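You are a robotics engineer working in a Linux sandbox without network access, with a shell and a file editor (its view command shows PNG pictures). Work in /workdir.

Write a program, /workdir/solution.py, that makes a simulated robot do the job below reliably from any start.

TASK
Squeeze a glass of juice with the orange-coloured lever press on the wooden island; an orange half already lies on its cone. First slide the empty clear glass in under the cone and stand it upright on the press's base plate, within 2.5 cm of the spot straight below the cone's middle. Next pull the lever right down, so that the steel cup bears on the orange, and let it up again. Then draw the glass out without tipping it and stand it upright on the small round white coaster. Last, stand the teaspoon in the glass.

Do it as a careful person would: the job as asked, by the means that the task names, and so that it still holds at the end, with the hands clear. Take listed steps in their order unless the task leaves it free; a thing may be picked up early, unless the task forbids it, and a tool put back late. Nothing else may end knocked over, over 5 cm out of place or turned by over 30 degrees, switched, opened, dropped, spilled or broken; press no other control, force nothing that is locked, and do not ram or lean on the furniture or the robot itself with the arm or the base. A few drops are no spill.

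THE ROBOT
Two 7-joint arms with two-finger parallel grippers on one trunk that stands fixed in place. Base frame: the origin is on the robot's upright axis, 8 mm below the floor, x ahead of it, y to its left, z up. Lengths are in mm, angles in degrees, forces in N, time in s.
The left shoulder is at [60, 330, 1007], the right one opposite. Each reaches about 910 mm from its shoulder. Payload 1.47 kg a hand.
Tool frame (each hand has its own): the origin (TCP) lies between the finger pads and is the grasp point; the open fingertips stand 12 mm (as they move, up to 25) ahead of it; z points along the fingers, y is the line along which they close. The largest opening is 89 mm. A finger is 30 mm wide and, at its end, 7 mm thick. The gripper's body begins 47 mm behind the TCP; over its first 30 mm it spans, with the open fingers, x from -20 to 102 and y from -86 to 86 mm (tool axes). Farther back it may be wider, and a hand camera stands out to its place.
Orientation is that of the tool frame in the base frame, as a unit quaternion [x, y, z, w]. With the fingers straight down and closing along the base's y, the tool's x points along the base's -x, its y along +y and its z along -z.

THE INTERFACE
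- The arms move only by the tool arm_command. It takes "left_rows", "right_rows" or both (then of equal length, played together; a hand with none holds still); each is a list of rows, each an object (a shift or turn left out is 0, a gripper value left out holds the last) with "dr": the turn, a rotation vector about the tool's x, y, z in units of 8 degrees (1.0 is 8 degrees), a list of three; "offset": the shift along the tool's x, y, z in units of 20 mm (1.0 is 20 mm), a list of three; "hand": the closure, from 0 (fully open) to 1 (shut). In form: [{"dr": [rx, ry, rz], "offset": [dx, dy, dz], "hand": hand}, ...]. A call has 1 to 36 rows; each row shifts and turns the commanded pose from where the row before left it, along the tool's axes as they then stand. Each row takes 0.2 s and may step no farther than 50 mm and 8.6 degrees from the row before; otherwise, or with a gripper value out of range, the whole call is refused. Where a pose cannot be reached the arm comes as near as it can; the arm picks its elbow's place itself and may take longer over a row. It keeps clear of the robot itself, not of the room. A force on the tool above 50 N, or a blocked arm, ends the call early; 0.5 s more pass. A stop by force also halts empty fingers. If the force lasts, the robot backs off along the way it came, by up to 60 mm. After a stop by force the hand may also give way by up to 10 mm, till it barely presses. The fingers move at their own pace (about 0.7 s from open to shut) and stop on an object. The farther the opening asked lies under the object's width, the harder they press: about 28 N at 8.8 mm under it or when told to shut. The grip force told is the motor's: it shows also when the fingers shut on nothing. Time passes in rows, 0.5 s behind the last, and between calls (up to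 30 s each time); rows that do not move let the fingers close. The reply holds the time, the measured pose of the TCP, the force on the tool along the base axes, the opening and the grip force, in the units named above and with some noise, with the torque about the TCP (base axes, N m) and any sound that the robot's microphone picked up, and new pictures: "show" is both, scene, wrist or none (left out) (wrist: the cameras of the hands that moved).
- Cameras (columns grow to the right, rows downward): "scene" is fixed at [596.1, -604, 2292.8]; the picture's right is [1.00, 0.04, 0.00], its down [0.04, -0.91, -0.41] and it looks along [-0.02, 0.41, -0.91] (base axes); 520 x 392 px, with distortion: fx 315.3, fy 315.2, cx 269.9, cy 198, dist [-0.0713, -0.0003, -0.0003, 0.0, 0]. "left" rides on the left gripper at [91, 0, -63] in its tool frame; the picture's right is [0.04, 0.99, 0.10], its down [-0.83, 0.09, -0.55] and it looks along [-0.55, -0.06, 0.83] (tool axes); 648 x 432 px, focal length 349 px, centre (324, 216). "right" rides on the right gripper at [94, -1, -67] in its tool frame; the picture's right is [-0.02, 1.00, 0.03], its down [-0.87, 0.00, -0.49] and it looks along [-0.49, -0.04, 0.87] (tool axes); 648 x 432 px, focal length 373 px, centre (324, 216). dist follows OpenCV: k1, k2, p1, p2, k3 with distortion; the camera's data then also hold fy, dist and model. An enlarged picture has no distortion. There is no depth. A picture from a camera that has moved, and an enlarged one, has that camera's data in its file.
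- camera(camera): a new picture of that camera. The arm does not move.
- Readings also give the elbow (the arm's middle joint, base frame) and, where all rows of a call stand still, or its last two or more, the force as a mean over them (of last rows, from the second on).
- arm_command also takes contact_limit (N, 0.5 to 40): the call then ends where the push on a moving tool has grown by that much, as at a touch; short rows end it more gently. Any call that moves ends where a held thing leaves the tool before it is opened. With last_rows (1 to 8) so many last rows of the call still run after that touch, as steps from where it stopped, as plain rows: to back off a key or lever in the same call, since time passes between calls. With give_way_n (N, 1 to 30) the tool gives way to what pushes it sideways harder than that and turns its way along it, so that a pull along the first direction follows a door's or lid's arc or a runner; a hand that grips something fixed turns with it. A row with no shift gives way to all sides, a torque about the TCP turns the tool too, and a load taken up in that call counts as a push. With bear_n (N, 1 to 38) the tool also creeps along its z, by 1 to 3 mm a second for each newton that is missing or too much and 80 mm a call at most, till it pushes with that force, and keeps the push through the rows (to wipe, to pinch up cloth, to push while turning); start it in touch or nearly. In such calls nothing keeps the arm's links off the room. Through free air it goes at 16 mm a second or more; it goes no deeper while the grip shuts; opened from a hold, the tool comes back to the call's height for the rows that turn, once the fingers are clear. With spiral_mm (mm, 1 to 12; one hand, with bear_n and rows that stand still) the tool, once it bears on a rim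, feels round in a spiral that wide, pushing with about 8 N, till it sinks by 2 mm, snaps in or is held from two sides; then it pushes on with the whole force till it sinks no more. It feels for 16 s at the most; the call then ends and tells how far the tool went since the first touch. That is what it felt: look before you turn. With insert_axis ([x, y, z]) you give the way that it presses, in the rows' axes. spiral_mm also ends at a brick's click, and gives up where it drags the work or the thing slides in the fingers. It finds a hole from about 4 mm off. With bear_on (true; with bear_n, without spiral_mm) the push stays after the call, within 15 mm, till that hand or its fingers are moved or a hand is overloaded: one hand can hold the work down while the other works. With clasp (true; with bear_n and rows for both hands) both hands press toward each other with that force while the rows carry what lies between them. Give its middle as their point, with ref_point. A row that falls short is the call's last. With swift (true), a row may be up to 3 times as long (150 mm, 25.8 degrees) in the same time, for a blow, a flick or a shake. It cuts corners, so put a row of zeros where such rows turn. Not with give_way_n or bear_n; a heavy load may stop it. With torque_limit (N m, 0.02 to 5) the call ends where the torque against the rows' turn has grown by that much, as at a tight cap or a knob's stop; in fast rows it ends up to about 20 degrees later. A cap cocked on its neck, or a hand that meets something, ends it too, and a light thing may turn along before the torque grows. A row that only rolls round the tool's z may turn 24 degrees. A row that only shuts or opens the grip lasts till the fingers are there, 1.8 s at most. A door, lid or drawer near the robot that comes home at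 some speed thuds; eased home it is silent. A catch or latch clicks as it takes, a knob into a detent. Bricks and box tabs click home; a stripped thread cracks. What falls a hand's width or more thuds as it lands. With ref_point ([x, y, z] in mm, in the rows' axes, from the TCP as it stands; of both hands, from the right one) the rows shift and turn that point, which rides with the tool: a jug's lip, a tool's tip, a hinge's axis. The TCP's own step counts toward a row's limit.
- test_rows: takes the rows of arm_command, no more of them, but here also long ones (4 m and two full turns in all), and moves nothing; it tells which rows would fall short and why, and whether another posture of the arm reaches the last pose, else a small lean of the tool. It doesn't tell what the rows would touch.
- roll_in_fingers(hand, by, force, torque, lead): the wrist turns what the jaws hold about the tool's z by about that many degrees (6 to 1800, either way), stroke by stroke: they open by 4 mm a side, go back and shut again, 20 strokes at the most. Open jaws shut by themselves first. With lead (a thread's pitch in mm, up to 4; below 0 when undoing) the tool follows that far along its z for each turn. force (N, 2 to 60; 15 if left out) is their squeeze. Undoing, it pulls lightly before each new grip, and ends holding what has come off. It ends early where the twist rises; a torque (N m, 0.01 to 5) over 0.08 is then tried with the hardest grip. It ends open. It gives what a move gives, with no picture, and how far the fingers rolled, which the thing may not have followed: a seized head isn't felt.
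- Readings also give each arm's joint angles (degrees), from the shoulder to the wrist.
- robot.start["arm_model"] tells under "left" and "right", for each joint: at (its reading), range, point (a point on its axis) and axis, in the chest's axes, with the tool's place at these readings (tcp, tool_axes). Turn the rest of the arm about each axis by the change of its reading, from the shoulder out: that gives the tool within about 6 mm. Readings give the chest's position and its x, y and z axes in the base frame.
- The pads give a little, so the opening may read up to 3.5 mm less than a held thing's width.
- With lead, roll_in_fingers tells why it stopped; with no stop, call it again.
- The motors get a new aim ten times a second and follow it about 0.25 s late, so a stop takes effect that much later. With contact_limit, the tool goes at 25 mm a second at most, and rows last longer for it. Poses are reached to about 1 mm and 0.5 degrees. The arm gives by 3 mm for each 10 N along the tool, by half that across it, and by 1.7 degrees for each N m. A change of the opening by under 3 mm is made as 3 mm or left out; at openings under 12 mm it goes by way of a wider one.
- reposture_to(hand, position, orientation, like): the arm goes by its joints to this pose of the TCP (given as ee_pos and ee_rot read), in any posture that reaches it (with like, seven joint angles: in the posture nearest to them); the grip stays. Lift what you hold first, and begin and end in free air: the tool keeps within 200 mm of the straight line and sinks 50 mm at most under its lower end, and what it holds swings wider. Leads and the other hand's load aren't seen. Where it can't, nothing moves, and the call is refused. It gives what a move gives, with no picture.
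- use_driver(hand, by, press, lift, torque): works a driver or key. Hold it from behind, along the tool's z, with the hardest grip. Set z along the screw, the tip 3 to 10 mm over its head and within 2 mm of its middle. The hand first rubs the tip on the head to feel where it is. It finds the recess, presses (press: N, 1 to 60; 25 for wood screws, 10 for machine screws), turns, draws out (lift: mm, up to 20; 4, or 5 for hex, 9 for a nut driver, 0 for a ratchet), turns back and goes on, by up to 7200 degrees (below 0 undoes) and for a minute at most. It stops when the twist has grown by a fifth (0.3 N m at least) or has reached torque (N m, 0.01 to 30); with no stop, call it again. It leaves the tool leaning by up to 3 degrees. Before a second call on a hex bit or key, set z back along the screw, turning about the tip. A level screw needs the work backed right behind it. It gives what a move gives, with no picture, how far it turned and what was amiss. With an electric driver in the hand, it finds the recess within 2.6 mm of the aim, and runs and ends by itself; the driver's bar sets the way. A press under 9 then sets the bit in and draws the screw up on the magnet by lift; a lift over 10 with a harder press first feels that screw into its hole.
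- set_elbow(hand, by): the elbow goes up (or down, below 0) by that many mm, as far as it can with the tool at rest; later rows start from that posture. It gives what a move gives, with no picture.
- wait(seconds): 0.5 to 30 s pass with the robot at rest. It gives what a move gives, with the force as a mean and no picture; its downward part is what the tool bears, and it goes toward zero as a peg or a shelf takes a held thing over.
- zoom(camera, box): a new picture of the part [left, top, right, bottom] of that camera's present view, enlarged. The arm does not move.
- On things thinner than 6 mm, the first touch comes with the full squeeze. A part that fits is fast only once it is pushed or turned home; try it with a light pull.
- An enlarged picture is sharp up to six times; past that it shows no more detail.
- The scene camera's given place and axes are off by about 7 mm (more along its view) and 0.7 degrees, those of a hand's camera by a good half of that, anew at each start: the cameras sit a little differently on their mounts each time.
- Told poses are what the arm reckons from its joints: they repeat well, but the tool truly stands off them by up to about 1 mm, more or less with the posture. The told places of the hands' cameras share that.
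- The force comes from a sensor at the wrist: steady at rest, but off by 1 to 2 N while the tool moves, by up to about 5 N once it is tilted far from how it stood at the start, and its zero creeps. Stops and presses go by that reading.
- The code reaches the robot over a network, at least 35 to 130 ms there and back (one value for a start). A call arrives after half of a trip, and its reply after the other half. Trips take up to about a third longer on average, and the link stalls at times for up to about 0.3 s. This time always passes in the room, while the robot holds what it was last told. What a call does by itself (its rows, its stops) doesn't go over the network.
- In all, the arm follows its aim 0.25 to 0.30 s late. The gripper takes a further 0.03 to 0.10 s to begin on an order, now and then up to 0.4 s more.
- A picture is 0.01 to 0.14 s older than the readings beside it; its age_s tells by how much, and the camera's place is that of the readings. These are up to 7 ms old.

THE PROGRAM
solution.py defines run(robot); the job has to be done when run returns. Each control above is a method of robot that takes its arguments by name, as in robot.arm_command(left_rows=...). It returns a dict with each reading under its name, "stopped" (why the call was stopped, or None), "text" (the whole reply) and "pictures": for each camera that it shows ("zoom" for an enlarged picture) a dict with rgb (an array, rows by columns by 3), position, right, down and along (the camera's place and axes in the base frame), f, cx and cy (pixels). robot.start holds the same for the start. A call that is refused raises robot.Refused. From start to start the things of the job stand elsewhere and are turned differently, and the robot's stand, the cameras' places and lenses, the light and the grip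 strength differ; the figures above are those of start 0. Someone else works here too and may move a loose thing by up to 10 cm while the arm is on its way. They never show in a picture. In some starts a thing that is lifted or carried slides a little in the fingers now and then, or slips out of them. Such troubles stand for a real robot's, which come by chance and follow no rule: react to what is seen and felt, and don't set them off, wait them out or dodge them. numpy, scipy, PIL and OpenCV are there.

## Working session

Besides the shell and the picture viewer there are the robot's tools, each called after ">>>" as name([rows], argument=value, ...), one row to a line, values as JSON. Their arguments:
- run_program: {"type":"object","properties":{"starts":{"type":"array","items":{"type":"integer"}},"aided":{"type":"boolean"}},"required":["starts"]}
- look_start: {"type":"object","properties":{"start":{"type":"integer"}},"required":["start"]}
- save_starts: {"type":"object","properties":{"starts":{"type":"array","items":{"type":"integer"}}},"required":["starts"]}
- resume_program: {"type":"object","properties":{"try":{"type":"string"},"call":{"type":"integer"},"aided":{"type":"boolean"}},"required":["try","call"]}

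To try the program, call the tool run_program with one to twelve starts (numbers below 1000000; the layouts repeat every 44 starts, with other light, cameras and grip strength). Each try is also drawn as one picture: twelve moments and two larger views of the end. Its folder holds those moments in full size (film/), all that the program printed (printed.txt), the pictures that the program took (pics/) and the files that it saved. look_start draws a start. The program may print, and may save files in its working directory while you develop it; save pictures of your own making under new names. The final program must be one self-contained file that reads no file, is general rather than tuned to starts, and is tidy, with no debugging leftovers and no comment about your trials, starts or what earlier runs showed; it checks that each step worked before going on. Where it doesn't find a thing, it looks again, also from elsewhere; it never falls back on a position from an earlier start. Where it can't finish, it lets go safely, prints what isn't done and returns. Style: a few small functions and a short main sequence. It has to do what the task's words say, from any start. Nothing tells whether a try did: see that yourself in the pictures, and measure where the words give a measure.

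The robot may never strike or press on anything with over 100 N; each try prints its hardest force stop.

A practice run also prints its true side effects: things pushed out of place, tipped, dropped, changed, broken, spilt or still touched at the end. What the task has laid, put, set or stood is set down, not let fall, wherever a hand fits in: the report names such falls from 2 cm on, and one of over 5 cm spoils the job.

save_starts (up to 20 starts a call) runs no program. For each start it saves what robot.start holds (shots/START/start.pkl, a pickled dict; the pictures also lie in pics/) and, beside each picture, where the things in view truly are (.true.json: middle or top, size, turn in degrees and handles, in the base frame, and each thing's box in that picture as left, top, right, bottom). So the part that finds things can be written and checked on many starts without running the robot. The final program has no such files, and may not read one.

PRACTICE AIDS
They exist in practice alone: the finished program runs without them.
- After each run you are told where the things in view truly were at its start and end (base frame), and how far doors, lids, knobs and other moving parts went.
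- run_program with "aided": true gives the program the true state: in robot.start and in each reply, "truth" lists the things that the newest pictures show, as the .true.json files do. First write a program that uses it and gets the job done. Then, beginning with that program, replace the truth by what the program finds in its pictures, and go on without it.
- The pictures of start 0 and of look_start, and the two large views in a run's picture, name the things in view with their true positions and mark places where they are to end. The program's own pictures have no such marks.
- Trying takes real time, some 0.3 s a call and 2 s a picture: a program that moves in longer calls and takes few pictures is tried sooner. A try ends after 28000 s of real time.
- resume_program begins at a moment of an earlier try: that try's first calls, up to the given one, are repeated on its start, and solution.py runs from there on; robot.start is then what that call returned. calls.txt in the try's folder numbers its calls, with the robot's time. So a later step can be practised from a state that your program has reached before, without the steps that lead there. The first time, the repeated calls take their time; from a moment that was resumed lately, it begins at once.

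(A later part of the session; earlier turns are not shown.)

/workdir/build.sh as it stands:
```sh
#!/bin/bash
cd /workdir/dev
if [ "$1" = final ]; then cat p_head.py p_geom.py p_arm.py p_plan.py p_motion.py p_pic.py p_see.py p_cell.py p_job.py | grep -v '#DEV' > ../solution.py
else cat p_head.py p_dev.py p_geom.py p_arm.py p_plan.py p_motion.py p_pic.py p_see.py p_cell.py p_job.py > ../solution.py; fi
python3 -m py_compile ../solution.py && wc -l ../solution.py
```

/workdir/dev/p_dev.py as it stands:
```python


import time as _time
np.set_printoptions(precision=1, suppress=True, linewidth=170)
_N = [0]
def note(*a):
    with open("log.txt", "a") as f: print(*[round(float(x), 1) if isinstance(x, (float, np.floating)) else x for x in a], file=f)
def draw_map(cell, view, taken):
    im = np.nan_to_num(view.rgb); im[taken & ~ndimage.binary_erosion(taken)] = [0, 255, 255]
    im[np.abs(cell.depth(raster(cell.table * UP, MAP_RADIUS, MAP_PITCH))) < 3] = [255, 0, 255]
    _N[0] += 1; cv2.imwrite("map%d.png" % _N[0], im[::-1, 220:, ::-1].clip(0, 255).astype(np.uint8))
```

```bash
cd /workdir && cat dev/p_cell.py dev/p_job.py | head -330
```

```text
# ---------------------------------------------------------------- the workplace

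class Cell:
    """The robot and what it knows of the table and the things on it."""

    def __init__(self, robot):
        self.robot, readings = robot, dict(robot.start)
        self.arms = [Arm(robot, name, readings) for name in ("left", "right")]
        self.scene, self.scene_errors, self.close_ups = Picture.of(readings["pictures"]["scene"]), {}, []
        self.table, self.measured = USUAL_TABLE_HEIGHT, set()
        self.press = self.edge = self.clutter = self.glass = self.coaster = self.spoon = self.spoon_length = None
        self.squeezed = self.spoon_taken = self.spoon_in_glass = False

    @property
    def spot(self):
        """The spot on the press's plate below the cone."""
        return self.press[:3, 3] + PLATE_TOP * UP

    def shoulder_near(self, point):
        return min((arm.shoulder for arm in self.arms), key=lambda shoulder: apart(shoulder, point))

    def depth(self, points):
        """How far points lie behind the table's near edge."""
        return (points - self.edge[:3, 3]) @ self.edge[:3, 0]

    def to_plate(self, points):
        return to_plate(((points - self.spot) @ self.press[:3, :3])[..., :2])

    def to_clutter(self, points):
        """How far points are, seen from above, from the things that have no part in the job."""
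        if self.clutter is None:
            return np.zeros(points.shape[:-1])
        cells = np.clip((points[..., :2] + MAP_RADIUS) / MAP_PITCH + 0.5, 0, len(self.clutter) - 1).astype(int)
        return self.clutter[cells[..., 1], cells[..., 0]]

    def to_spoon(self, points):
        return to_rod(points, *placed(self.spoon, [[-55, 0, 0], [55, 0, 0]])) - 12

    def ground(self, point):
        """Where a thing would stand below this point: on the plate, the coaster or the table."""
        on_coaster = self.coaster is not None and apart(point, self.coaster) < 50
        return at_height(point, self.table + (PLATE_TOP if self.to_plate(point) < 0 else COASTER_TOP * on_coaster))

    def free_spots(self, wish, room, count=5):
        """Spots on the table with this much room round them, those nearest to the wished one first."""
        spots = raster(at_height(wish, self.table), 500, 15.0).reshape(-1, 3)
        gaps = [self.to_clutter(spots), self.to_plate(spots), self.to_spoon(spots),
                apart(spots, self.glass) - 35, apart(spots, self.coaster) - 52]
        spots, chosen = spots[(np.min(gaps, axis=0) > room) & (self.depth(spots) > 85)], []
        while len(spots) and len(chosen) < count:
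            chosen.append(spots[np.argmin(apart(spots, wish))])
            spots = spots[apart(spots, chosen[-1]) > 60]
        return chosen

    def hand_picture(self, arm):
        picture = Picture.of(self.robot.camera(camera=arm.name)["pictures"][arm.name])
        return replace(picture, eye=picture.eye + arm.pose[:3, :3] @ arm.camera_error)

    def scene_error(self, point):
        """The shift of the scene camera that puts it right at the measured place nearest to this point."""
        known = self.scene_errors.values()
        return min(known, key=lambda pair: apart(pair[0], point))[1] if known else np.zeros(3)

    def close_up(self, middle, radius, height=90.0):
        """An enlarged scene picture of the surroundings of a point; the whole picture if the point is outside."""
        pixels = self.scene.pixels(middle + np.vstack([ring(radius, 0.0), ring(radius, height)]))
        box = np.clip([pixels.min(axis=0) - 5, pixels.max(axis=0) + 5], 0, self.scene.size).astype(int)
        if (box[1] - box[0]).min() < 20:
            return self.scene
        picture = Picture.of(self.robot.zoom(camera="scene", box=box.ravel().tolist())["pictures"]["zoom"])
        return replace(picture, eye=picture.eye + self.scene_error(middle))

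    def from_scene(self, kind, near, radius=MOVED, heading=None, trust=1.0):
        """Look for a thing near a point in an enlarged scene picture."""
        height = LEVER_LENGTH + PIVOT[2] if kind is PRESS else 90.0
        return best_sighting(self.close_up(near, radius + kind.extent, height), kind, near, radius, heading, trust)

    def confirmed(self, kind, candidates):
        """The best of the most promising candidates at a closer look, or None."""
        found, tried = [], []
        for candidate in sorted(candidates, key=lambda sighting: -sighting.score):
            if candidate.score > 0.12 and len(tried) < 3 and all(apart(candidate.place, p) > 60 for p in tried):
                tried.append(candidate.place)
                found.append(self.from_scene(kind, candidate.place, 50.0))
        return max(filter(None, found), key=lambda sighting: sighting.score, default=None)

    def patches(self):
        """The middles of patches that cover the table within reach."""
        middles = at_height(placed(self.edge, [[x, y, 0] for x in (130, 370) for y in range(-960, 961, 240)]), self.table)
        return [m for m in middles if apart(m, self.shoulder_near(m)) < 950]

    def scan(self, kind, near):
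        """Look for a thing with the scene camera: where it was, else anywhere on the table."""
        found = near is not None and self.from_scene(kind, near)
        if found:
            return found
        self.close_ups = self.close_ups or [(middle, self.close_up(middle, 220.0)) for middle in self.patches()]
        return self.confirmed(kind, [sighting for middle, picture in self.close_ups for sighting in
                                     sightings(picture, kind, middle, 175.0, where=lambda p: self.depth(p) > 5)])

    def search(self, kind, near):
        """Find a thing with the scene camera, or else with the hands' cameras."""
        found = self.scan(kind, near)
        for middle in sorted(self.patches(), key=lambda m: apart(m, 0 * UP if near is None else near)):
            move = not found and plan(self, view_motion(middle, 450.0))
            if move:
                move.arm.go(*move.way, step=48)
                found = best_sighting(self.hand_picture(move.arm), kind, middle, 200.0)
                self.park()
        if not found:
            raise Trouble(f"the {kind.name} is nowhere to be seen")
        return found

    def place_press(self, sighting):
        self.press = sighting.pose @ pose_of(at_height(-PLATE_MIDDLE, 0.0), np.eye(3))

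    def watch_press(self):
        """See whether the press still stands where it did, and follow it if it doesn't."""
        known = self.press @ pose_of(at_height(PLATE_MIDDLE, 0.0), np.eye(3))
        found = self.from_scene(PRESS, known[:3, 3], heading=heading_of(known[:3, 0]), trust=1.5)
        if found and PRESS.shift(known, found.pose) > 22:
            note("PRESS MOVED", found.place - known[:3, 3])  #DEV
            self.place_press(found)
            self.measured.discard("press")

    def watch_coaster(self):
        found = self.from_scene(COASTER, at_height(self.coaster, self.table))
        if found:
            self.coaster = found.place + COASTER_TOP * UP

    def find_press(self):
        middle = np.array([600.0, 0.0, self.table])
        found = self.confirmed(PRESS, sightings(self.scene, PRESS, middle, 800.0, count=25))
        if found:
            self.place_press(found)

    def find_glass(self):
        """Under the cone the tray hides the glass, so there it is enough that it doesn't show beside it."""
        hidden = self.glass is not None and apart(self.glass, self.spot) < 70
        found = self.from_scene(GLASS, self.glass) if hidden else self.search(GLASS, self.glass)
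        if found and (not hidden or apart(found.place, self.glass) > 15):
            self.glass = self.ground(found.place)

    def find_coaster(self):
        near = None if self.coaster is None else at_height(self.coaster, self.table)
        laden = near is not None and apart(near, self.glass) < 100 and self.from_scene(LADEN_COASTER, near)
        self.coaster = (laden or self.search(COASTER, near)).place + COASTER_TOP * UP

    def find_spoon(self):
        """The spoon is in the glass if it shows there, and either was put there or, once taken, lies nowhere else."""
        near = None if self.spoon is None else self.ground(self.spoon[:3, 3])
        shows = self.spoon_taken and spoon_in_juice(self.close_up(self.glass, MOVED), self.glass)
        self.spoon_in_glass = shows and (self.spoon_in_glass or not self.scan(SPOON, near))
        if not self.spoon_in_glass:
            self.place_spoon(self.search(SPOON, near))

    def park(self):
        """Take the arms to the robot's sides, out of the scene camera's way."""
        for arm in self.arms:
            arm.open_to(OPEN)
            if norm((arm.pose - arm.tool(arm.parked))[:3, 3]) < 20:
                continue
            if self.press is None:
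                arm.move(*arm.tool(np.linspace(arm.joints, arm.parked, 6)), contact_limit=10)
                continue
            cost, _, way = best_way(self, arm, park_motion, np.zeros((1, 8)), arm.parked[None], 300)
            move = None if np.isfinite(cost) else plan(self, park_motion, [arm])
            if np.isfinite(cost) or move:
                arm.move(*(move.way if move else way), step=48)
            note("park", arm.name, "%.1f" % cost, (arm.joints - arm.parked).round())  #DEV

    def map_clutter(self, view, places):
        """Map what is on the table apart from the job's things, and from what they and the arms hide."""
        seen = ndimage.binary_erosion(np.isfinite(view.rgb[..., 0]), np.ones((13, 13)))
        taken = ~bare_wood(view, self.press) & (self.depth(places) > np.where(seen, 25, 150))
        near = taken & seen & (self.depth(places) < 650)
        points = places[near]
        rays = view.eye - points
        gaps = [room_distance(self, points + rays * height / rays[:, 2:], ["clutter"]) for height in range(0, 620, 25)]
        for arm in self.arms:
            gaps += [norm(np.cross(centre - points, rays)) / norm(rays) - radius - 15
                     for centre, radius in zip(*arm.balls(arm.joints))]
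        if self.spoon is not None:
            gaps.append(self.to_spoon(points))
        taken[near] = np.min(gaps, axis=0) > 25
        blobs, _ = ndimage.label(ndimage.binary_opening(ndimage.binary_closing(taken), iterations=2))
        taken = (blobs > 0) & (np.bincount(blobs.ravel())[blobs] > 60)
        self.clutter = MAP_PITCH * ndimage.distance_transform_edt(~taken)
        draw_map(self, view, taken)  #DEV

    def survey(self):
        """With the arms out of the way, see where everything is."""
        if self.press is None:
            self.find_press()
        self.park()
        scene = Picture.of(self.robot.camera(camera="scene")["pictures"]["scene"])
        self.scene = replace(scene, eye=scene.eye + self.scene_error(0 * UP if self.press is None else self.spot))
        if self.press is None:
            self.find_press()
        if self.press is None:
            raise Trouble("the press is nowhere to be seen")
        self.watch_press()
        view = self.scene.from_above(self.table * UP, MAP_RADIUS, MAP_PITCH)
        places = raster(self.table * UP, MAP_RADIUS, MAP_PITCH)
        self.edge, self.close_ups = table_edge(view, places, self.press), []
        self.find_glass()
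        self.find_coaster()
        self.find_spoon()
        self.map_clutter(view, places)

    def place_spoon(self, sighting):
        self.spoon, self.spoon_length = sighting.pose, sighting.size * np.ptp(SPOON.outline[:, 0])


# ---------------------------------------------------------------- the job

def calibrate_hand_cameras(cell):
    for arm in cell.arms:
        first, picture = Picture.of(cell.robot.start["pictures"][arm.name]), cell.hand_picture(arm)
        error, contrast = camera_error(replace(picture, rgb=np.maximum(first.rgb, picture.rgb)), arm.pose)
        note("camera", arm.name, error, "%.2f" % contrast)  #DEV
        if contrast > 0.15:
            arm.camera_error += error


def touch_table(cell):
    """Find the table's height with the fingertips."""
    calibrate_hand_cameras(cell)
    shoulder = cell.shoulder_near(cell.coaster)
    wish = shoulder + max(400, 80 - cell.depth(shoulder)) * cell.edge[:3, 0]
    move = begin(cell, map(touch_motion, cell.free_spots(wish, 110, 3) + cell.free_spots(wish, 60)), "touch the table")
    move.arm.open_to(PINCH_OPENING)
    move.go("near")
    if not move.arm.lower(70):
        raise Trouble("the fingers don't find the table")
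    cell.press[2, 3] = cell.glass[2] = cell.table = move.arm.pose[2, 3] - FINGER_TIP
    cell.measured.add("table")
    note("table", cell.table, move.arm.force)  #DEV
    move.go("above")


def measure(cell, kind, near, heading=None):
    """Measure a thing's place with a hand's camera, and correct the scene camera round there by it."""
    afar = cell.from_scene(kind, near, heading=heading)
    toward = None if heading is None else heading + 90
    views = [view_motion(near + 20 * UP, kind.extent + distance, toward) for distance in (250, 350, 500)]
    move = begin(cell, views, "see the " + kind.name)
    close = best_sighting(cell.hand_picture(move.arm), kind, near, MOVED, heading)
    if not close:
        raise Trouble(f"the hand's camera doesn't see the {kind.name}")
    cell.park()
    again = afar and cell.from_scene(kind, afar.place, heading=heading, trust=1.5)
    if again and apart(again.place, afar.place) < 5:
        cell.scene_errors[kind.name] = close.place, cell.scene_error(near) + close.place - afar.place
        cell.measured.add(kind.name)
        note("measured", kind.name, close.place, "scene error", cell.scene_errors[kind.name][1])  #DEV
    return close


def measure_press(cell):
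    cell.place_press(measure(cell, PRESS, cell.press[:3, 3], heading_of(cell.press[:3, 0])))
    note("press", cell.press[:3, 3], heading_of(cell.press[:3, 0]).round(1))  #DEV


def measure_coaster(cell):
    cell.coaster = measure(cell, COASTER, at_height(cell.coaster, cell.table)).place + COASTER_TOP * UP


def see_glass(cell, arm):
    """Find the glass anew with a hand's camera or from the scene; returns how far off it was."""
    picture, before = cell.hand_picture(arm), cell.glass
    found = best_sighting(picture, GLASS, before, MOVED, trust=2.0)
    if found and cell.ground(found.place)[2] != before[2]:
        found = best_sighting(picture, GLASS, cell.ground(found.place), 60.0)
    found = found or cell.from_scene(GLASS, before)
    cell.glass = cell.ground(found.place) if found else None
    if not found:
        raise Trouble("the glass is not where it was")
    return apart(cell.glass, before)


def see_spoon(cell, arm):
    """Find the spoon anew with a hand's camera or from the scene; returns how far off it was."""
    picture, before = cell.hand_picture(arm), cell.spoon
    in_view = max(picture.shows(placed(before, SPOON.outline)).mean(), 0.4)
    found = (best_sighting(picture, SPOON, before[:3, 3], MOVED, heading_of(before[:3, 0]), trust=2.5 / in_view)
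             or cell.from_scene(SPOON, before[:3, 3]))
    if not found:
        raise Trouble("the spoon is not where it was")
    cell.place_spoon(found)
    return SPOON.shift(before, cell.spoon)


def close_in(move, see, *legs):
    """Go up to a thing by these legs, looking after each, until it is just where the hand expects it."""
    def stays(leg):
        move.adjust(leg)
        move.arm.open_to(move.legs[leg][1].get("opening", OPEN))
        move.go(leg, step=20)
        return see(move.cell, move.arm) < 6

    see(move.cell, move.arm)
    if not any(all(map(stays, legs)) for _ in range(4)):
        raise Trouble("the thing to take doesn't stay in its place")


def carry_along(move, leg):
    """Carry the glass along a leg. Where its foot catches, it has slid down in the fingers: go on higher up."""
    arm = move.arm
    move.trail.append(shifted(arm.aim, up=-move.lift))
    while arm.move(shifted(move.pose(leg), up=move.lift), step=5, swing=2, contact_limit=4):
        if not arm.holds(*GLASS_WIDTHS) or move.lift > 15:
            raise Trouble("the glass didn't get through")
        if apart(arm.pose[:3, 3], move.pose(leg)[:3, 3]) < 8:
            break
        move.lift += 6
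        arm.go(shifted(between(arm.aim, move.trail[-1], 6.0)[0], up=6))
    note("  ", leg, arm.pose[:3, 3], "w", arm.opening, "F", arm.force, "lift", move.lift)  #DEV


def carry_glass(cell, goal, watch_goal):
    """Carry the glass to goal(); where no arm reaches both places, put it down between the arms."""
    between_arms = [lambda spot=spot: spot for spot in cell.free_spots(cell.edge[:3, 3] + 130 * cell.edge[:3, 0], 60)]
    move = begin(cell, [glass_motion(cell, place) for place in [goal] + between_arms], "carry the glass")
    arm = move.arm
    close_in(move, see_glass, "near", "close")
    move.go("take", step=12)
    try:
```

```bash
cd /workdir && cat dev/p_cell.py dev/p_job.py | tail -n +331; cat summ.py lg.sh
```

```text
        arm.grip(*GLASS_WIDTHS)
        move.go("lifted", step=8)
        move.trail.clear()
        carry_along(move, "out")
        carry_along(move, "via")
        for _ in range(2):
            watch_goal()
            move.adjust("entry", settled=1)
            carry_along(move, "entry")
        carry_along(move, "over")
    except Trouble:
        if arm.holds(*GLASS_WIDTHS):
            arm.move(*(shifted(pose, up=move.lift) for pose in move.trail[::-1]), step=5, swing=2, contact_limit=8)
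        raise
    finally:
        set_glass_down(cell, arm)


def set_glass_down(cell, arm):
    """Lower the glass until it stands, let go, draw back and see where it is."""
    cell.glass = cell.ground(shifted(arm.pose, GRIP_AHEAD)[:3, 3])
    if arm.holds(*GLASS_WIDTHS):
        arm.lower(arm.pose[2, 3] - cell.glass[2] - GRIP_HEIGHT + 7)
        note("   down", bool(arm.readings["stopped"]), arm.pose[2, 3] - cell.glass[2] - GRIP_HEIGHT, arm.force)  #DEV
    arm.open_to(OPEN)
    arm.move(shifted(arm.aim, -75, 3), shifted(arm.aim, -130, 60), step=20)
    if "truth" in cell.robot.start: note("TRUE", cell.robot.camera(camera=arm.name).get("truth"))  #DEV
    see_glass(cell, arm)


def put_glass_under_cone(cell):
    carry_glass(cell, lambda: cell.spot, cell.watch_press)


def put_glass_on_coaster(cell):
    carry_glass(cell, lambda: cell.coaster, cell.watch_coaster)


def lever_arc(move, *angles):
    """The hand's poses on the lever when that is pulled by these angles."""
    return [move.cell.press @ lever_frame(angle) @ lever_hold(move.choice, angle)[0] for angle in angles]


def pulled(move):
    """The angle by which the hand has pulled the lever."""
    _, y, z = placed(np.linalg.inv(move.cell.press @ lever_frame(0)), [move.arm.pose[:3, 3]])[0]
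    return np.degrees(np.arctan2(-y, z))


def bear_down(move):
    """Push the lever on in small steps until it resists hard; returns whether it got right down under load."""
    arm, push, down = move.arm, 0.0, False
    arm.rest()
    idle, angle = arm.force, LEVER_FREE + 2
    while push < LEVER_PUSH and angle < LEVER_TRAVEL + 16:
        angle += 1.5 if push < 22 else 0.6
        stop = arm.move(*lever_arc(move, angle), step=3)
        arm.rest()
        push = (arm.force - idle) @ (move.cell.press @ lever_frame(angle))[:3, 1]
        down |= pulled(move) > LEVER_TRAVEL - 4 and push > 10
        note("   lever", angle, "%.1f" % pulled(move), "push %.1f" % push, arm.force - idle, arm.opening)  #DEV
        if stop or norm(arm.force) > LEVER_PUSH + 5 or pulled(move) > LEVER_TRAVEL + 1:
            break
    arm.rest(1.5)
    return down


def squeeze(cell):
    """Pull the lever right down on the orange and lead it up again."""
    move = begin(cell, [lever_motion(cell)], "work the lever")
    arm = move.arm
    cell.watch_press()
    move.adjust("standoff")
    move.go("standoff", "take", step=15)
    try:
        arm.grip(*LEVER_WIDTHS)
        arm.go(*lever_arc(move, *np.linspace(0, LEVER_FREE, 18)), step=15, swing=5)
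        cell.squeezed = bear_down(move)
    finally:
        arm.move(*lever_arc(move, *np.linspace(max(pulled(move), 0), 0, 22)), step=15, swing=5)
        note("   up", pulled(move), arm.force)  #DEV
        arm.open_to(OPEN)
        move.go("clear", step=20)
    if not cell.squeezed:
        cell.measured.discard("press")
        raise Trouble("the lever didn't go right down")


def pinch_spoon(move):
    """Feel the table on both sides of the spoon's handle and pinch the handle just above it."""
    arm, opening = move.arm, move.legs["take"][1]["opening"]
    close_in(move, see_spoon, "near")
    low = shifted(move.pose("take"), shortfall(opening))
    arm.go(shifted(low, up=9), step=5, contact_limit=3)
    arm.lower(17)
    note("   touch", arm.pose[2, 3] - low[2, 3], arm.force)  #DEV
    arm.go(shifted(arm.aim, -shortfall(opening), 0.8))
    arm.grip(*SPOON_WIDTHS)
    move.trail.clear()


def lay_spoon_down(move, leg):
    """Lay the spoon, if it is still held, where this leg has it, and lift the hand off the table."""
    arm = move.arm
    if arm.holds(*SPOON_WIDTHS):
        arm.move(*move.trail[:0:-1], shifted(move.pose(leg), up=12), step=15, swing=5)
        arm.lower(15)
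    arm.open_to(PINCH_OPENING)
    if arm.pose[2, 3] < move.cell.table + 90:
        arm.move(shifted(arm.aim, up=20), shifted(arm.aim, -40, 50), step=20)


def fetch_spoon(cell):
    """Lay the spoon in the open, well within reach of the arm nearer to the glass, or else of the one nearer to it."""
    middle = cell.spoon[:3, 3]
    wishes = [s + (middle - s) * 480 / apart(middle, s) for s in map(cell.shoulder_near, (cell.glass, middle))]
    spots = [spot for wish in wishes for room in (105, 55) for spot in cell.free_spots(wish, room, 3)]
    motions = [fetch_motion(cell, spot, opening) for spot in spots for opening in (60.0, PINCH_OPENING)]
    move = begin(cell, motions, "reach the spoon")
    try:
        pinch_spoon(move)
        move.go("raised", "via", "over", step=12)
    except Trouble:
        lay_spoon_down(move, "take")
        raise
    move.trail.clear()
    lay_spoon_down(move, "leave")


def bring_spoon(cell, move):
    """Bring the held spoon over the glass and lower it until it stands on the glass's floor."""
    arm = move.arm
    move.go("raised", step=15, swing=5)
    for leg in ("via", "over"):
        move.go(leg, step=15, swing=5)
        found = cell.from_scene(GLASS, cell.glass)
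        if found and apart(found.place, cell.glass) > 12:
            raise Trouble("the glass has been moved")
    move.trail.append(arm.aim)
    stands = arm.lower(117) and arm.pose[2, 3] < move.pose("leave")[2, 3] + 40
    note("   in", stands, arm.pose[2, 3] - move.pose("leave")[2, 3], arm.force, arm.opening)  #DEV
    if not stands or not arm.holds(*SPOON_WIDTHS):
        raise Trouble("the spoon didn't reach the glass's floor")


def put_spoon_in_glass(cell):
    move = plan(cell, spoon_motion(cell))
    if not move:
        return fetch_spoon(cell)
    move.arm.go(*move.way, step=48)
    try:
        pinch_spoon(move)
        cell.spoon_taken = True
        bring_spoon(cell, move)
    except Trouble:
        lay_spoon_down(move, "take")
        raise
    move.arm.open_to(30)
    cell.spoon_in_glass = True
    move.go("back", "clear", step=15)


def remaining(cell):
    """The steps that are still to do, each with the words for it."""
    def glass_at(place):
        return cell.glass is not None and apart(cell.glass, place) < 17

    if "table" not in cell.measured:
        yield touch_table, "feeling the table's height"
    if not cell.squeezed:
        if "press" not in cell.measured:
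            yield measure_press, "measuring the press's place"
        if cell.press is None or not glass_at(cell.spot):
            yield put_glass_under_cone, "standing the glass under the cone"
        yield squeeze, "squeezing the orange"
    if "coaster" not in cell.measured:
        yield measure_coaster, "measuring the coaster's place"
    if not cell.squeezed or not glass_at(cell.coaster):
        yield put_glass_on_coaster, "standing the glass on the coaster"
    if not cell.spoon_in_glass:
        yield put_spoon_in_glass, "standing the spoon in the glass"


def run(robot):
    cell, troubles = Cell(robot), []
    for _ in range(ATTEMPTS):
        try:
            cell.survey()
            step, _ = next(remaining(cell), (None, None))
            if step is None:
                print("The job is done.")
                return
            if _N[0] > 15: break  #DEV
            note("STEP", step.__name__, robot.wait(seconds=0.5)["time_s"])  #DEV
            step(cell)
        except (Trouble, robot.Refused) as trouble:
            print("Trouble:", trouble)
            note("TROUBLE", trouble)  #DEV
            troubles.append(str(trouble))
            if len(troubles) > 6 or "nowhere" in troubles[-1]: break  #DEV
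            if troubles.count(troubles[-1]) > 3:
                break
    cell.park()
    print("Not done:", ", ".join(words for _, words in remaining(cell)))
import sys,re,glob
exec(open('/workdir/dev/data.py').read())
def vec(s): return np.array([float(x) for x in s.split()])
for d in sorted(glob.glob(f'/workdir/runs/{sys.argv[1]}_start*'),key=lambda s:int(s.split('start')[1])):
    n=int(d.split('start')[1]); L=open(d+'/log.txt').read()
    steps=re.split(r'^STEP ',L,flags=re.M); out=[]
    try: t=T(n)
    except Exception: t=None
    for s in steps[1:]:
        name=s.split()[0]
        g=re.findall(r'see glass hand \[([^\]]*)\] off \[([^\]]*)\].*score ([\d.]+)',s)
        plan_=re.findall(r'^plan \w+ (\w)\w+ ([\d.]+) (\d+)',s,flags=re.M); pl=''.join(f'{a}{c}{"!" if k!="400" else ""}' for a,c,k in plan_)+'N'*s.count('NOPLAN')
        if name.startswith('put_glass'):
            w=[float(x) for x in re.findall(r'(?:lifted|out|via|entry|over) \[[^\]]*\] w ([\d.]+)',s)] or [0]; dn=re.findall(r'down (\w+) ([-\d.]+)',s)
            e=''
            if t and g and 'cone' in name: e=' err%.0f'%apart(vec(g[-1][0]),t.press[:3,3])
            out.append(f"{name[-4:]}:{pl}{e} off{'/'.join('%.0f'%norm(vec(x[1])) for x in g)} sc{min([x[2] for x in g] or ['-'])} dw{max(w)-min(w):.1f} dn{','.join(b+('' if a=='True' else 'F') for a,b in dn)}")
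        if name=='squeeze':
            l=re.findall(r'lever [\d.]+ ([\d.]+) push ([-\d.]+)',s); out.append(f"lev:{pl} {l[-1][0]}@{l[-1][1]}" if l else 'lev:none')
        if 'spoon' in name: out.append(f"sp:{pl} in{re.findall(r'   in [TF]\w+ ([-\d.]+)',s)} sc{min(re.findall(r'see spoon hand.*score ([\d.]+)',s) or ['-'])}".replace("'",""))
    mv=[(k,int(norm(vec(o)))) for k,o,sc in re.findall(r'see (glass|coaster|spoon) \w+ \[[^\]]*\] off \[([^\]]*)\].*score ([\d.]+)',L[L.index('STEP'):] if 'STEP' in L else '') if norm(vec(o))>38 and float(sc)>.36]
    print(n,' | '.join(out),mv or '','PM'*L.count('PRESS MOVED'),'T'*L.count('TROUBLE'))
#!/bin/bash
# lg.sh run start from-pattern [n]
awk "/$3/{p=1} p{print}" /workdir/runs/$1_start$2/log.txt | grep -v -E "^park" | sed 's/the force on the tool changed by as much as was asked; /contact/' | cut -c1-140 | head -${4:-40}
```

```bash
cd /workdir && cat dev/p_plan.py dev/p_motion.py
```

```text
# ---------------------------------------------------------------- planning

def room_distance(cell, points, skip=()):
    """Distance of points from the things on the table, but for those named in skip."""
    height = points[..., 2] - cell.table
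    local = (points - cell.press[:3, 3]) @ cell.press[:3, :3]
    gaps = [to_slab(to_plate(local[..., :2]), height, -99, PLATE_TOP),
            to_slab(norm(local[..., :2]) - 60, height, 158, 300),
            to_slab(np.hypot(local[..., 0], local[..., 1] - PIVOT[1]) - 14, height, 0, PIVOT[2]),
            to_rod(local, [0, 0, 165], [0, PIVOT[1], 165]) - 16,
            to_rod(local, [0, 0, 300], [0, PIVOT[1], 345]) - 30]
    if "clutter" not in skip:
        gaps.append(to_slab(cell.to_clutter(points), height, -99, CLUTTER_HEIGHT))
    if "lever" not in skip:
        gaps.append(to_rod(local, *placed(lever_frame(0), [[0, 0, 0], [0, 0, LEVER_LENGTH]])) - 15)
    if "glass" not in skip and cell.glass is not None:
        top = cell.glass[2] - cell.table + (128 if cell.spoon_in_glass else 92)
        gaps.append(to_slab(apart(points, cell.glass) - 35, height, 0, top))
    if cell.coaster is not None:
        gaps.append(to_slab(apart(points, cell.coaster) - 50, height, -99, COASTER_TOP))
    return np.min(gaps, axis=0)


def risk(cell, arm, joints, skip=(), opening=OPEN, load=0.0, margin=0.0):
    """How near postures come to a joint's end, the room or the robot: 0 well clear, TOO_NEAR or more too near.

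    load is the radius of a ball round the tool that covers what it carries.
    """
    centres, radii = arm.balls(joints, opening)
    hand, moving = 2 * len(FINGER_BALLS) + len(HAND_BALLS), len(radii) - len(UPPER_ARM_BALLS)
    points, size = centres[:, :moving], radii[:moving]
    tip = centres[:, :2].mean(axis=1, keepdims=True)
    other = cell.arms[arm is cell.arms[0]]
    other_centres, other_radii = other.balls(other.joints)
    squares = (points ** 2).sum(-1)[..., None] - 2 * points @ other_centres.T + (other_centres ** 2).sum(-1)
    room = [room_distance(cell, points, skip) - size,
            points[:, 4:, 2] - size[4:] - cell.table - 8,
            tip[..., 2] - cell.table,
            (np.sqrt(np.abs(squares)) - other_radii).min(axis=-1) - size - 20]
    if load:
        room.append(room_distance(cell, at_height(tip, np.maximum(tip[..., 2], cell.table + 90)), skip) - load)
    outer, outer_size = points[:, :hand + 2], size[:hand + 2]
    body = [to_rod(outer, arm.shoulder - 300 * UP, arm.shoulder) - 80 - outer_size,
            norm(outer - centres[:, [moving]]) - 60 - outer_size,
            norm(outer - centres[:, [moving + 1]]) - 65 - outer_size,
            to_rod(points, *MAST) - 70 - size]
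    angles = [joints - arm.limits[0] - 6, arm.limits[1] - joints - 6, joints[:, [3]] - STRETCHED]
    slack = np.concatenate([(g - margin) / 35 for g in room] + [g / 35 for g in body] + [a / 20 for a in angles], 1)
    least = slack.min(axis=1)
    return np.where(least > 0, (np.maximum(1 - slack, 0) ** 3).sum(axis=1), TOO_NEAR * (1 - least))


def rehearse(cell, arm, joints, legs, limit=TOO_NEAR):
    """The cost of each variant of a motion, infinite where it fails.

    Each leg is a pair: the poses that the variants go to in a straight line, and the options for risk.
    """
    cost, alive, start = np.zeros(len(joints)), np.arange(len(joints)), arm.tool(joints)
    allowed = np.maximum(risk(cell, arm, joints, **legs[0][1]) + 2, limit)
    for goal, options in legs:
        live, worst = np.arange(len(alive)), np.zeros(len(alive))
        for pose in between(start[alive], goal[alive], 30.0, 8.0):
            moved = arm.stepped(joints, pose[live])
            travel, danger, who = norm(moved - joints), risk(cell, arm, moved, **options), alive[live]
            keep = (travel < 30) & (danger < allowed[who])
            allowed[who] = np.clip(danger + 2, limit, allowed[who])
            cost[who] += np.where(keep, travel / 200, np.inf)
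            worst[live] = np.maximum(worst[live], np.minimum(danger, 10))
            joints, live = moved[keep], live[keep]
            if not len(live):
                return cost
        cost[alive] += worst
        alive, start = alive[live], goal
    return cost


def promising(cell, arm, motion, count):
    """The best of many chance variants of a motion for this arm: their costs, choices and first postures.

    motion(arm, choices) gives the legs by name and a cost of its own for each row of choices between -1 and 1.
    """
    choices = RNG.uniform(-1, 1, (20 * count, 8))
    legs, cost = motion(arm, choices)
    first, options = next(iter(legs.values()))
    which = np.flatnonzero(np.all([arm.spans(poses) for poses, _ in legs.values()], axis=0) & np.isfinite(cost))
    which = np.resize(which, 20 * count * bool(len(which)))
    joints = arm.any_posture(first[which])
    usable = np.flatnonzero(((joints > arm.limits[0]) & (joints < arm.limits[1])).all(axis=1))[:3 * count]
    usable = usable[risk(cell, arm, joints[usable], **options) < TOO_NEAR][:count] if len(usable) else usable
    if not len(usable):
        return np.zeros(0), choices[:0], joints[:0]
    choices, joints = choices[which[usable]], joints[usable]
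    legs, cost = motion(arm, choices)
    cost = cost + rehearse(cell, arm, joints, list(legs.values())) + norm(joints - arm.joints) / 200
    best = np.argsort(cost)[:min(20, np.isfinite(cost).sum())]
    return cost[best], choices[best], joints[best]


def best_way(cell, arm, motion, choices, goals, count):
    """The cheapest of many ways to one of these postures and on through its variant: cost, choices and poses."""
    which = np.resize(np.arange(len(goals)), count)
    start, goals = np.tile(arm.joints, (count, 1)), goals[which]
    detour = RNG.normal(0, 1, (count, 7)) * np.linspace(0, 60, count)[:, None]
    way = [(arm.tool(start + t * (goals - start) + 4 * t * (1 - t) * detour), {"margin": 12.0 * (t < 0.9)})
           for t in np.linspace(0, 1, 9)[1:]]
    legs, cost = motion(arm, choices[which])
    cost = cost + rehearse(cell, arm, start, way + list(legs.values()))
    best = np.argmin(cost)
    return cost[best], choices[which[[best]]], [poses[best] for poses, _ in way]


def plan(cell, motion, arms=None):
    """The best Move that makes a motion, or None."""
    for count in (400, 1500):
        options = [(arm, *promising(cell, arm, motion, count)) for arm in arms or cell.arms]
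        found, least = None, np.inf
        for arm, costs, choices, goals in sorted((o for o in options if len(o[1])), key=lambda o: o[1][0]):
            if costs[0] < least:
                cost, choice, way = best_way(cell, arm, motion, choices, goals, count // 2)
                if cost < least:
                    found, least = Move(cell, arm, motion, choice, way, []), cost
        if found:
            note("plan", motion.__qualname__.split(".")[0], found.arm.name, "%.1f" % least, count, found.choice[0, :6].round(2).tolist())  #DEV
            return found
    note("NOPLAN", motion.__qualname__.split(".")[0])  #DEV
    return None


def begin(cell, motions, purpose):
    """Plan the first of these motions that can be made and take the arm to its beginning."""
    for motion in motions:
        move = plan(cell, motion)
        if move:
            move.arm.go(*move.way, step=48)
            return move
    raise Trouble("no arm can " + purpose)


@dataclass
class Move:
    """A planned motion, with the way to its beginning and the trail of poses that it has passed."""
    cell: "Cell"
    arm: Arm
    motion: Callable
    choice: np.ndarray
    way: list
    trail: list
    lift: float = 0.0

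    @property
    def legs(self):
        return self.motion(self.arm, self.choice)[0]

    def pose(self, leg):
        return self.legs[leg][0][0]

    def go(self, *legs, **options):
        for leg in legs:
            self.trail.append(self.arm.aim)
            self.arm.go(self.pose(leg), **options)
            note("  ", leg, self.arm.pose[:3, 3], "w", self.arm.opening, "F", self.arm.force)  #DEV

    def adjust(self, first, settled=0):
        """Plan anew from this leg on, as things stand now; so many of the first choices can't change any more."""
        changes = np.linspace(0, 1, 200)[:, None] ** 2 * RNG.normal(size=(200, 8))
        changes[:, :settled] = 0
        choices = np.clip(self.choice + changes, -1, 1)
        legs, cost = self.motion(self.arm, choices)
        rest = list(legs.values())[list(legs).index(first):]
        cost = cost + rehearse(self.cell, self.arm, np.tile(self.arm.joints, (200, 1)), rest, 1.15 * TOO_NEAR)
        if not np.isfinite(cost).any():
            raise Trouble("the planned way is no longer open")
        self.choice = choices[[np.argmin(cost + 4 * np.sqrt(norm(changes)))]]


# ---------------------------------------------------------------- motions

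def over_the_edge(cell, *poses):
    """A cost for carrying something near or beyond the table's edge."""
    return sum(np.clip(1 - cell.depth(pose[..., :3, 3]) / 60, 0, 2) ** 2 for pose in poses)


def view_motion(target, distance, heading=None):
    """Look down on a target with a hand's camera."""
    def motion(arm, u):
        toward = (heading_of(target - arm.shoulder) if heading is None else heading) + 110 * u[:, 0]
        dip = 48 + 14 * u[:, 1]
        axes, eye = pointing(toward, dip - CAMERA_DIP), target - distance * pointing(toward, dip)[..., 2]
        return {"view": (pose_of(eye - axes @ CAMERA_PLACE, axes), {"margin": 20.0})}, u[:, 1] ** 2
    return motion


def park_motion(arm, u):
    return {"parked": (np.tile(arm.tool(arm.parked), (len(u), 1, 1)), {})}, 0.0


def touch_motion(spot):
    """Come straight down on a spot with the fingertips."""
    def motion(arm, u):
        touch = pose_of(spot + FINGER_TIP * UP, pointing(180 * u[:, 0], 90.0))
        return {"above": (shifted(touch, up=100), {}), "near": (shifted(touch, up=35), {}), "touch": (touch, {})}, 0.0
    return motion


def glass_motion(cell, goal):
    """Take the glass from the side, carry it level and low to goal(), set it down and draw back."""
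    def grip(foot, heading):
        return shifted(pose_of(foot + GRIP_HEIGHT * UP, pointing(heading, 3.0)), -GRIP_AHEAD)

    def carried(foot, heading):
        return grip(at_height(foot, cell.table + CARRY_HEIGHT), heading)

    def motion(arm, u):
        source, target = cell.glass, goal()
        first = heading_of(source - arm.shoulder) + 110 * u[:, 0]
        last = heading_of(target - arm.shoulder) + 110 * u[:, 1]
        from_cone, to_cone = apart(source, cell.spot) < 80, apart(target, cell.spot) < 80
        target = target - 5.0 * to_cone * pointing(last, 0.0)[..., 2]
        take, lifted = grip(source, first), carried(source, first)
        leave, over = grip(target, last), carried(target, last)
        out, entry = shifted(lifted, -80.0 * from_cone), shifted(over, -80.0 * to_cone)
        via = carried((out + entry)[:, :2, 3] / 2 + 170 * u[:, 2:4] ** 3, (first + last) / 2 + 30 * u[:, 4] ** 3)
        free, holding = {"skip": ["glass"]}, {"skip": ["glass"], "opening": 64.0, "load": 36.0}
        return {"standoff": (shifted(take, -130, 60), {}), "near": (shifted(take, -80, 5), {}),
                "close": (shifted(take, -48), free), "take": (take, free), "lifted": (lifted, holding),
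                "out": (out, holding), "via": (via, holding), "entry": (entry, holding), "over": (over, holding),
                "leave": (leave, free), "back": (shifted(leave, -75, 3), free),
                "clear": (shifted(leave, -130, 60), free)}, over_the_edge(cell, out, via, entry)
    return motion


def lever_hold(u, angle):
    """The tool's pose in the lever's frame. While the lever goes lightly, the hand may swivel on the round grip."""
    swivel = min(angle / LEVER_FREE, 1.0) * u[:, 4:6] ** 3
    around, rise = 90 + 130 * u[:, 0] + 100 * swivel[:, 0], np.clip(15 + 45 * u[:, 1] + 90 * swivel[:, 1], -30, 75)
    return pose_of((205 + 20 * u[:, 2:3]) * UP, pointing(around, -rise) @ turn(2, 180.0 * (u[:, 3] > 0.5)))


def lever_motion(cell):
    """Take the lever by its grip, lead it right down and up again, and draw back."""
    def motion(arm, u):
        angles, holding = np.linspace(0, LEVER_TRAVEL, 6), {"skip": ["lever"], "opening": 30.0}
        holds = np.array([lever_hold(u, angle) for angle in angles])
        arc = list(cell.press @ lever_frame(angles)[:, None] @ holds)
        gap = to_rod(placed(holds, HAND_BALLS[:, :3]), 0 * UP, LEVER_LENGTH * UP) - HAND_BALLS[:, 3] - 13
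        by_friction, slant = 1 - holds[-1, :, 1, 1] ** 2, holds[[0, -1], :, 2, 2]
        cost = 6 * by_friction + (slant ** 2).sum(axis=0) + 4 * norm(u[:, 4:6] ** 3) + 0.3 * (u[:, 2] - 0.6) ** 2
        legs = {"standoff": (shifted(arc[0], -90), {}), "take": (arc[0], {"skip": ["lever"]}),
                **{i: (pose, holding) for i, pose in enumerate(arc[1:] + arc[-2::-1])},
                "clear": (shifted(arc[0], -90), {"skip": ["lever"]})}
        return legs, np.where(gap.min(axis=(0, 2)) > 4, cost, np.inf)
    return motion


def pinch(tilt, flip):
    """The tool's pose in the frame of a point on the table, when the tilted fingertips pinch there."""
    axes = turn(1, 180.0 + tilt)
    corner = np.stack([-11.5 * np.clip(tilt / 12.0, -1, 1), 0 * tilt, FINGER_TIP - 3.5 + 0 * tilt], axis=-1)
    position = -rotated(axes, corner)
    position[..., 2] = 3.5 + 11.5 * np.abs(axes[..., 2, 0]) - (FINGER_TIP - 3.5) * axes[..., 2, 2]
    return pose_of(position, axes @ turn(2, 180.0 * flip))


def bumps(cell, hold, *poses):
    """An infinite cost where the spoon, held like this, meets something on the way through these poses."""
    way = np.array([pose for a, b in zip(poses, poses[1:]) for pose in between(a, b, 60.0, 25.0)])
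    swept = placed(way @ np.linalg.inv(hold), [[-55, 0, 0], [0, 0, 0], [55, 0, 0]])
    return np.where(room_distance(cell, swept).min(axis=(0, 2)) < 10, np.inf, 0)


def spoon_motion(cell):
    """Pinch the end of the spoon's handle, turn the bowl down, lower it into the glass and draw back."""
    def motion(arm, u):
        tilt, lean, half = 12 * u[:, 0] ** 3, 18 * u[:, 2], cell.spoon_length / 2
        hold = pose_of([half - 13.0, 0, 0], np.eye(3)) @ pinch(tilt, u[:, 1] > 0)
        take, axes = cell.spoon @ hold, turn(2, 180 * u[:, 3]) @ turn(1, lean - 90.0)
        tip = cell.glass + GLASS_FLOOR * UP - at_height(40 * axes[..., 0] + 4 * axes[..., 2], 0.0)
        leave = pose_of(tip + half * axes[..., 0], axes) @ hold
        raised, over = shifted(take, up=110 + 45 * u[:, 7]), shifted(leave, up=105)
        spin = Rotation.from_matrix(transposed(raised[:, :3, :3]) @ over[:, :3, :3]).as_rotvec()
        midway = raised[:, :3, :3] @ Rotation.from_rotvec(spin / 2).as_matrix()
        via = pose_of(at_height((raised + over)[:, :2, 3] / 2 + 100 * u[:, 4:6] ** 3, over[:, 2, 3]),
                      turn(2, 90 * u[:, 6] ** 3) @ midway)
        narrow, holding = {"opening": PINCH_OPENING}, {"opening": 12.0}
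        inside = {"opening": 30.0, "skip": ["glass"]}
        legs = {"above": (shifted(take, up=90), {}), "near": (shifted(take, up=35), narrow),
                "take": (take, narrow), "raised": (raised, narrow), "via": (via, holding), "over": (over, holding),
                "leave": (leave, inside), "back": (shifted(leave, -80, 25), inside),
                "clear": (shifted(leave, -110, 70), inside)}
        cost = (tilt / 8) ** 2 + (lean / 25) ** 2 + 0.2 * u[:, 7] + over_the_edge(cell, via)
        return legs, cost + bumps(cell, hold, raised, via, over)
    return motion


def fetch_motion(cell, spot, opening):
    """Pinch the spoon's handle with a leaning hand, whose pads turn it into line, and lay it down on a spot."""
    def motion(arm, u):
        tilt, skew, along = 58 * u[:, 0], (1.5 * opening - 28) * u[:, 2], 18 + 30 * u[:, 3:4]
        hold, narrow = pose_of(along * [1, 0, 0], turn(2, skew)) @ pinch(tilt, u[:, 1] > 0), {"opening": opening}
        take, leave = cell.spoon @ hold, pose_of(spot, cell.spoon[:3, :3] @ turn(2, 60 * u[:, 4] ** 3)) @ hold
        raised, over = shifted(take, up=18), shifted(leave, up=18)
        via = pose_of((raised + over)[:, :3, 3] / 2 + at_height(170 * u[:, 5:7] ** 3, 0.0), raised[:, :3, :3])
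        legs = {"above": (shifted(take, -70, 30), {}), "near": (shifted(take, up=25), narrow),
                "take": (take, narrow), "raised": (raised, narrow), "via": (via, narrow), "over": (over, narrow),
                "leave": (leave, narrow), "clear": (shifted(leave, -40, 60), narrow)}
        cost = (tilt / 45) ** 2 + (skew / 15) ** 2 + u[:, 3] ** 2 + over_the_edge(cell, via)
        return legs, cost + bumps(cell, hold, raised, via, over)
    return motion
```

```bash
cd /workdir && ./build.sh
```

```text
1488 ../solution.py
```

>>> run_program(starts=[44,45,46,47,48,49,50,51,52,53,54,55], aided=true)

```text
start 44: the simulator could not run this start; take another

start 45: the simulator could not run this start; take another

start 46: the simulator could not run this start; take another

start 47: the simulator could not run this start; take another

start 48: the simulator could not run this start; take another

start 49: the simulator could not run this start; take another

start 50: the simulator could not run this start; take another

start 51: the simulator could not run this start; take another

start 52: the simulator could not run this start; take another

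start 53: the simulator could not run this start; take another

start 54: the simulator could not run this start; take another

start 55: the simulator could not run this start; take another
```

```bash
cd /workdir && ls -d runs/02* 2>/dev/null; ls -la runs | tail -5; df -h /workdir | tail -1; du -sh runs; free -m
```

```text
drwxr-xr-x  4 agent agent 4096 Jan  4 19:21 019_start28
drwxr-xr-x  4 agent agent 4096 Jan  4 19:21 019_start3
drwxr-xr-x  4 agent agent 4096 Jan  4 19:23 019_start30
drwxr-xr-x  4 agent agent 4096 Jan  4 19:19 019_start31
drwxr-xr-x  4 agent agent 4096 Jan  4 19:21 019_start4
/dev/vda        252G  3.4G   78G   5% /
1.9G	runs
               total        used        free      shared  buff/cache   available
Mem:            3984         268        3782          13         114        3715
Swap:              0           0           0
```

>>> run_program(starts=[49], aided=true)

```text
start 49: the program ran to its end; ended at 269 s after 144 calls; force stops 1, the hardest at 50 N; side effects: juice glass tipped; picture: runs/021_start49/film.png
truly, at the start (base frame, mm): juice glass middle [373.0, -460.0, 942.0], turned -131.0 degrees; citrus press cup stand top [650.0, -248.0, 918.0], turned 108.0 degrees; citrus press lever middle [743.0, -252.0, 1414.0], turned to -0.0 degrees (shut 0.0, open 85.0); coaster middle [306.0, -579.0, 903.0], turned -129.0 degrees; teaspoon middle [383.0, -719.0, 903.0], turned -4.0 degrees; juice glass top [373.0, -460.0, 909.0], turned -131.0 degrees; citrus press cup middle [656.0, -246.0, 1193.0], slid to 0.0 (shut 0.0, open 78.0); orange half middle [650.0, -248.0, 1090.0], turned 38.0 degrees; rice beaker middle [544.0, -559.0, 951.0], turned 67.0 degrees; citrus press middle [669.0, -242.0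, 1088.0], turned -72.0 degrees
truly, at the end (base frame, mm): juice glass middle [473.0, -482.0, 930.0], turned -120.0 degrees; citrus press cup stand top [650.0, -248.0, 918.0], turned 108.0 degrees; citrus press lever middle [743.0, -252.0, 1414.0], turned to -0.0 degrees (shut 0.0, open 85.0); coaster middle [306.0, -579.0, 903.0], turned -129.0 degrees; teaspoon middle [383.0, -719.0, 903.0], turned -4.0 degrees; juice glass top [444.0, -466.0, 928.0], turned -120.0 degrees
truly, parts that move: citrus press lever turns from 0 (shut) to 85 (open) degrees: -0 at the start, -0 to -0 on the way, -0 at the end; citrus press cup slides from 0 (shut) to 78 (open) mm: 0 at the start, 0 to 0 on the way, 0 at the end; spice drawer slides from 0 (shut) to 360 (open) mm: 0 at the start, 0 to 0 on the way, 0 at the end; utensil drawer slides from 0 (shut) to 360 (open) mm: 66.3 at the start, 66.3 to 66.3 on the way, 66.3 at the end; kitchen scale tare button slides from 0 (shut) to 2 (open) mm: -0 at the start, -0 to -0 on the way, -0 at the end
Trouble: the right arm stopped: stopped in row 2 (right hand): the force on the tool passed its limit at 50 N (the readings are from after the stop); the commanded pose is now the measured one
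Trouble: the glass is not where it was
Trouble: the glass is nowhere to be seen
Not done: standing the glass under the cone, squeezing the orange, measuring the coaster's place, standing the glass on the coaster, standing the spoon in the glass
```

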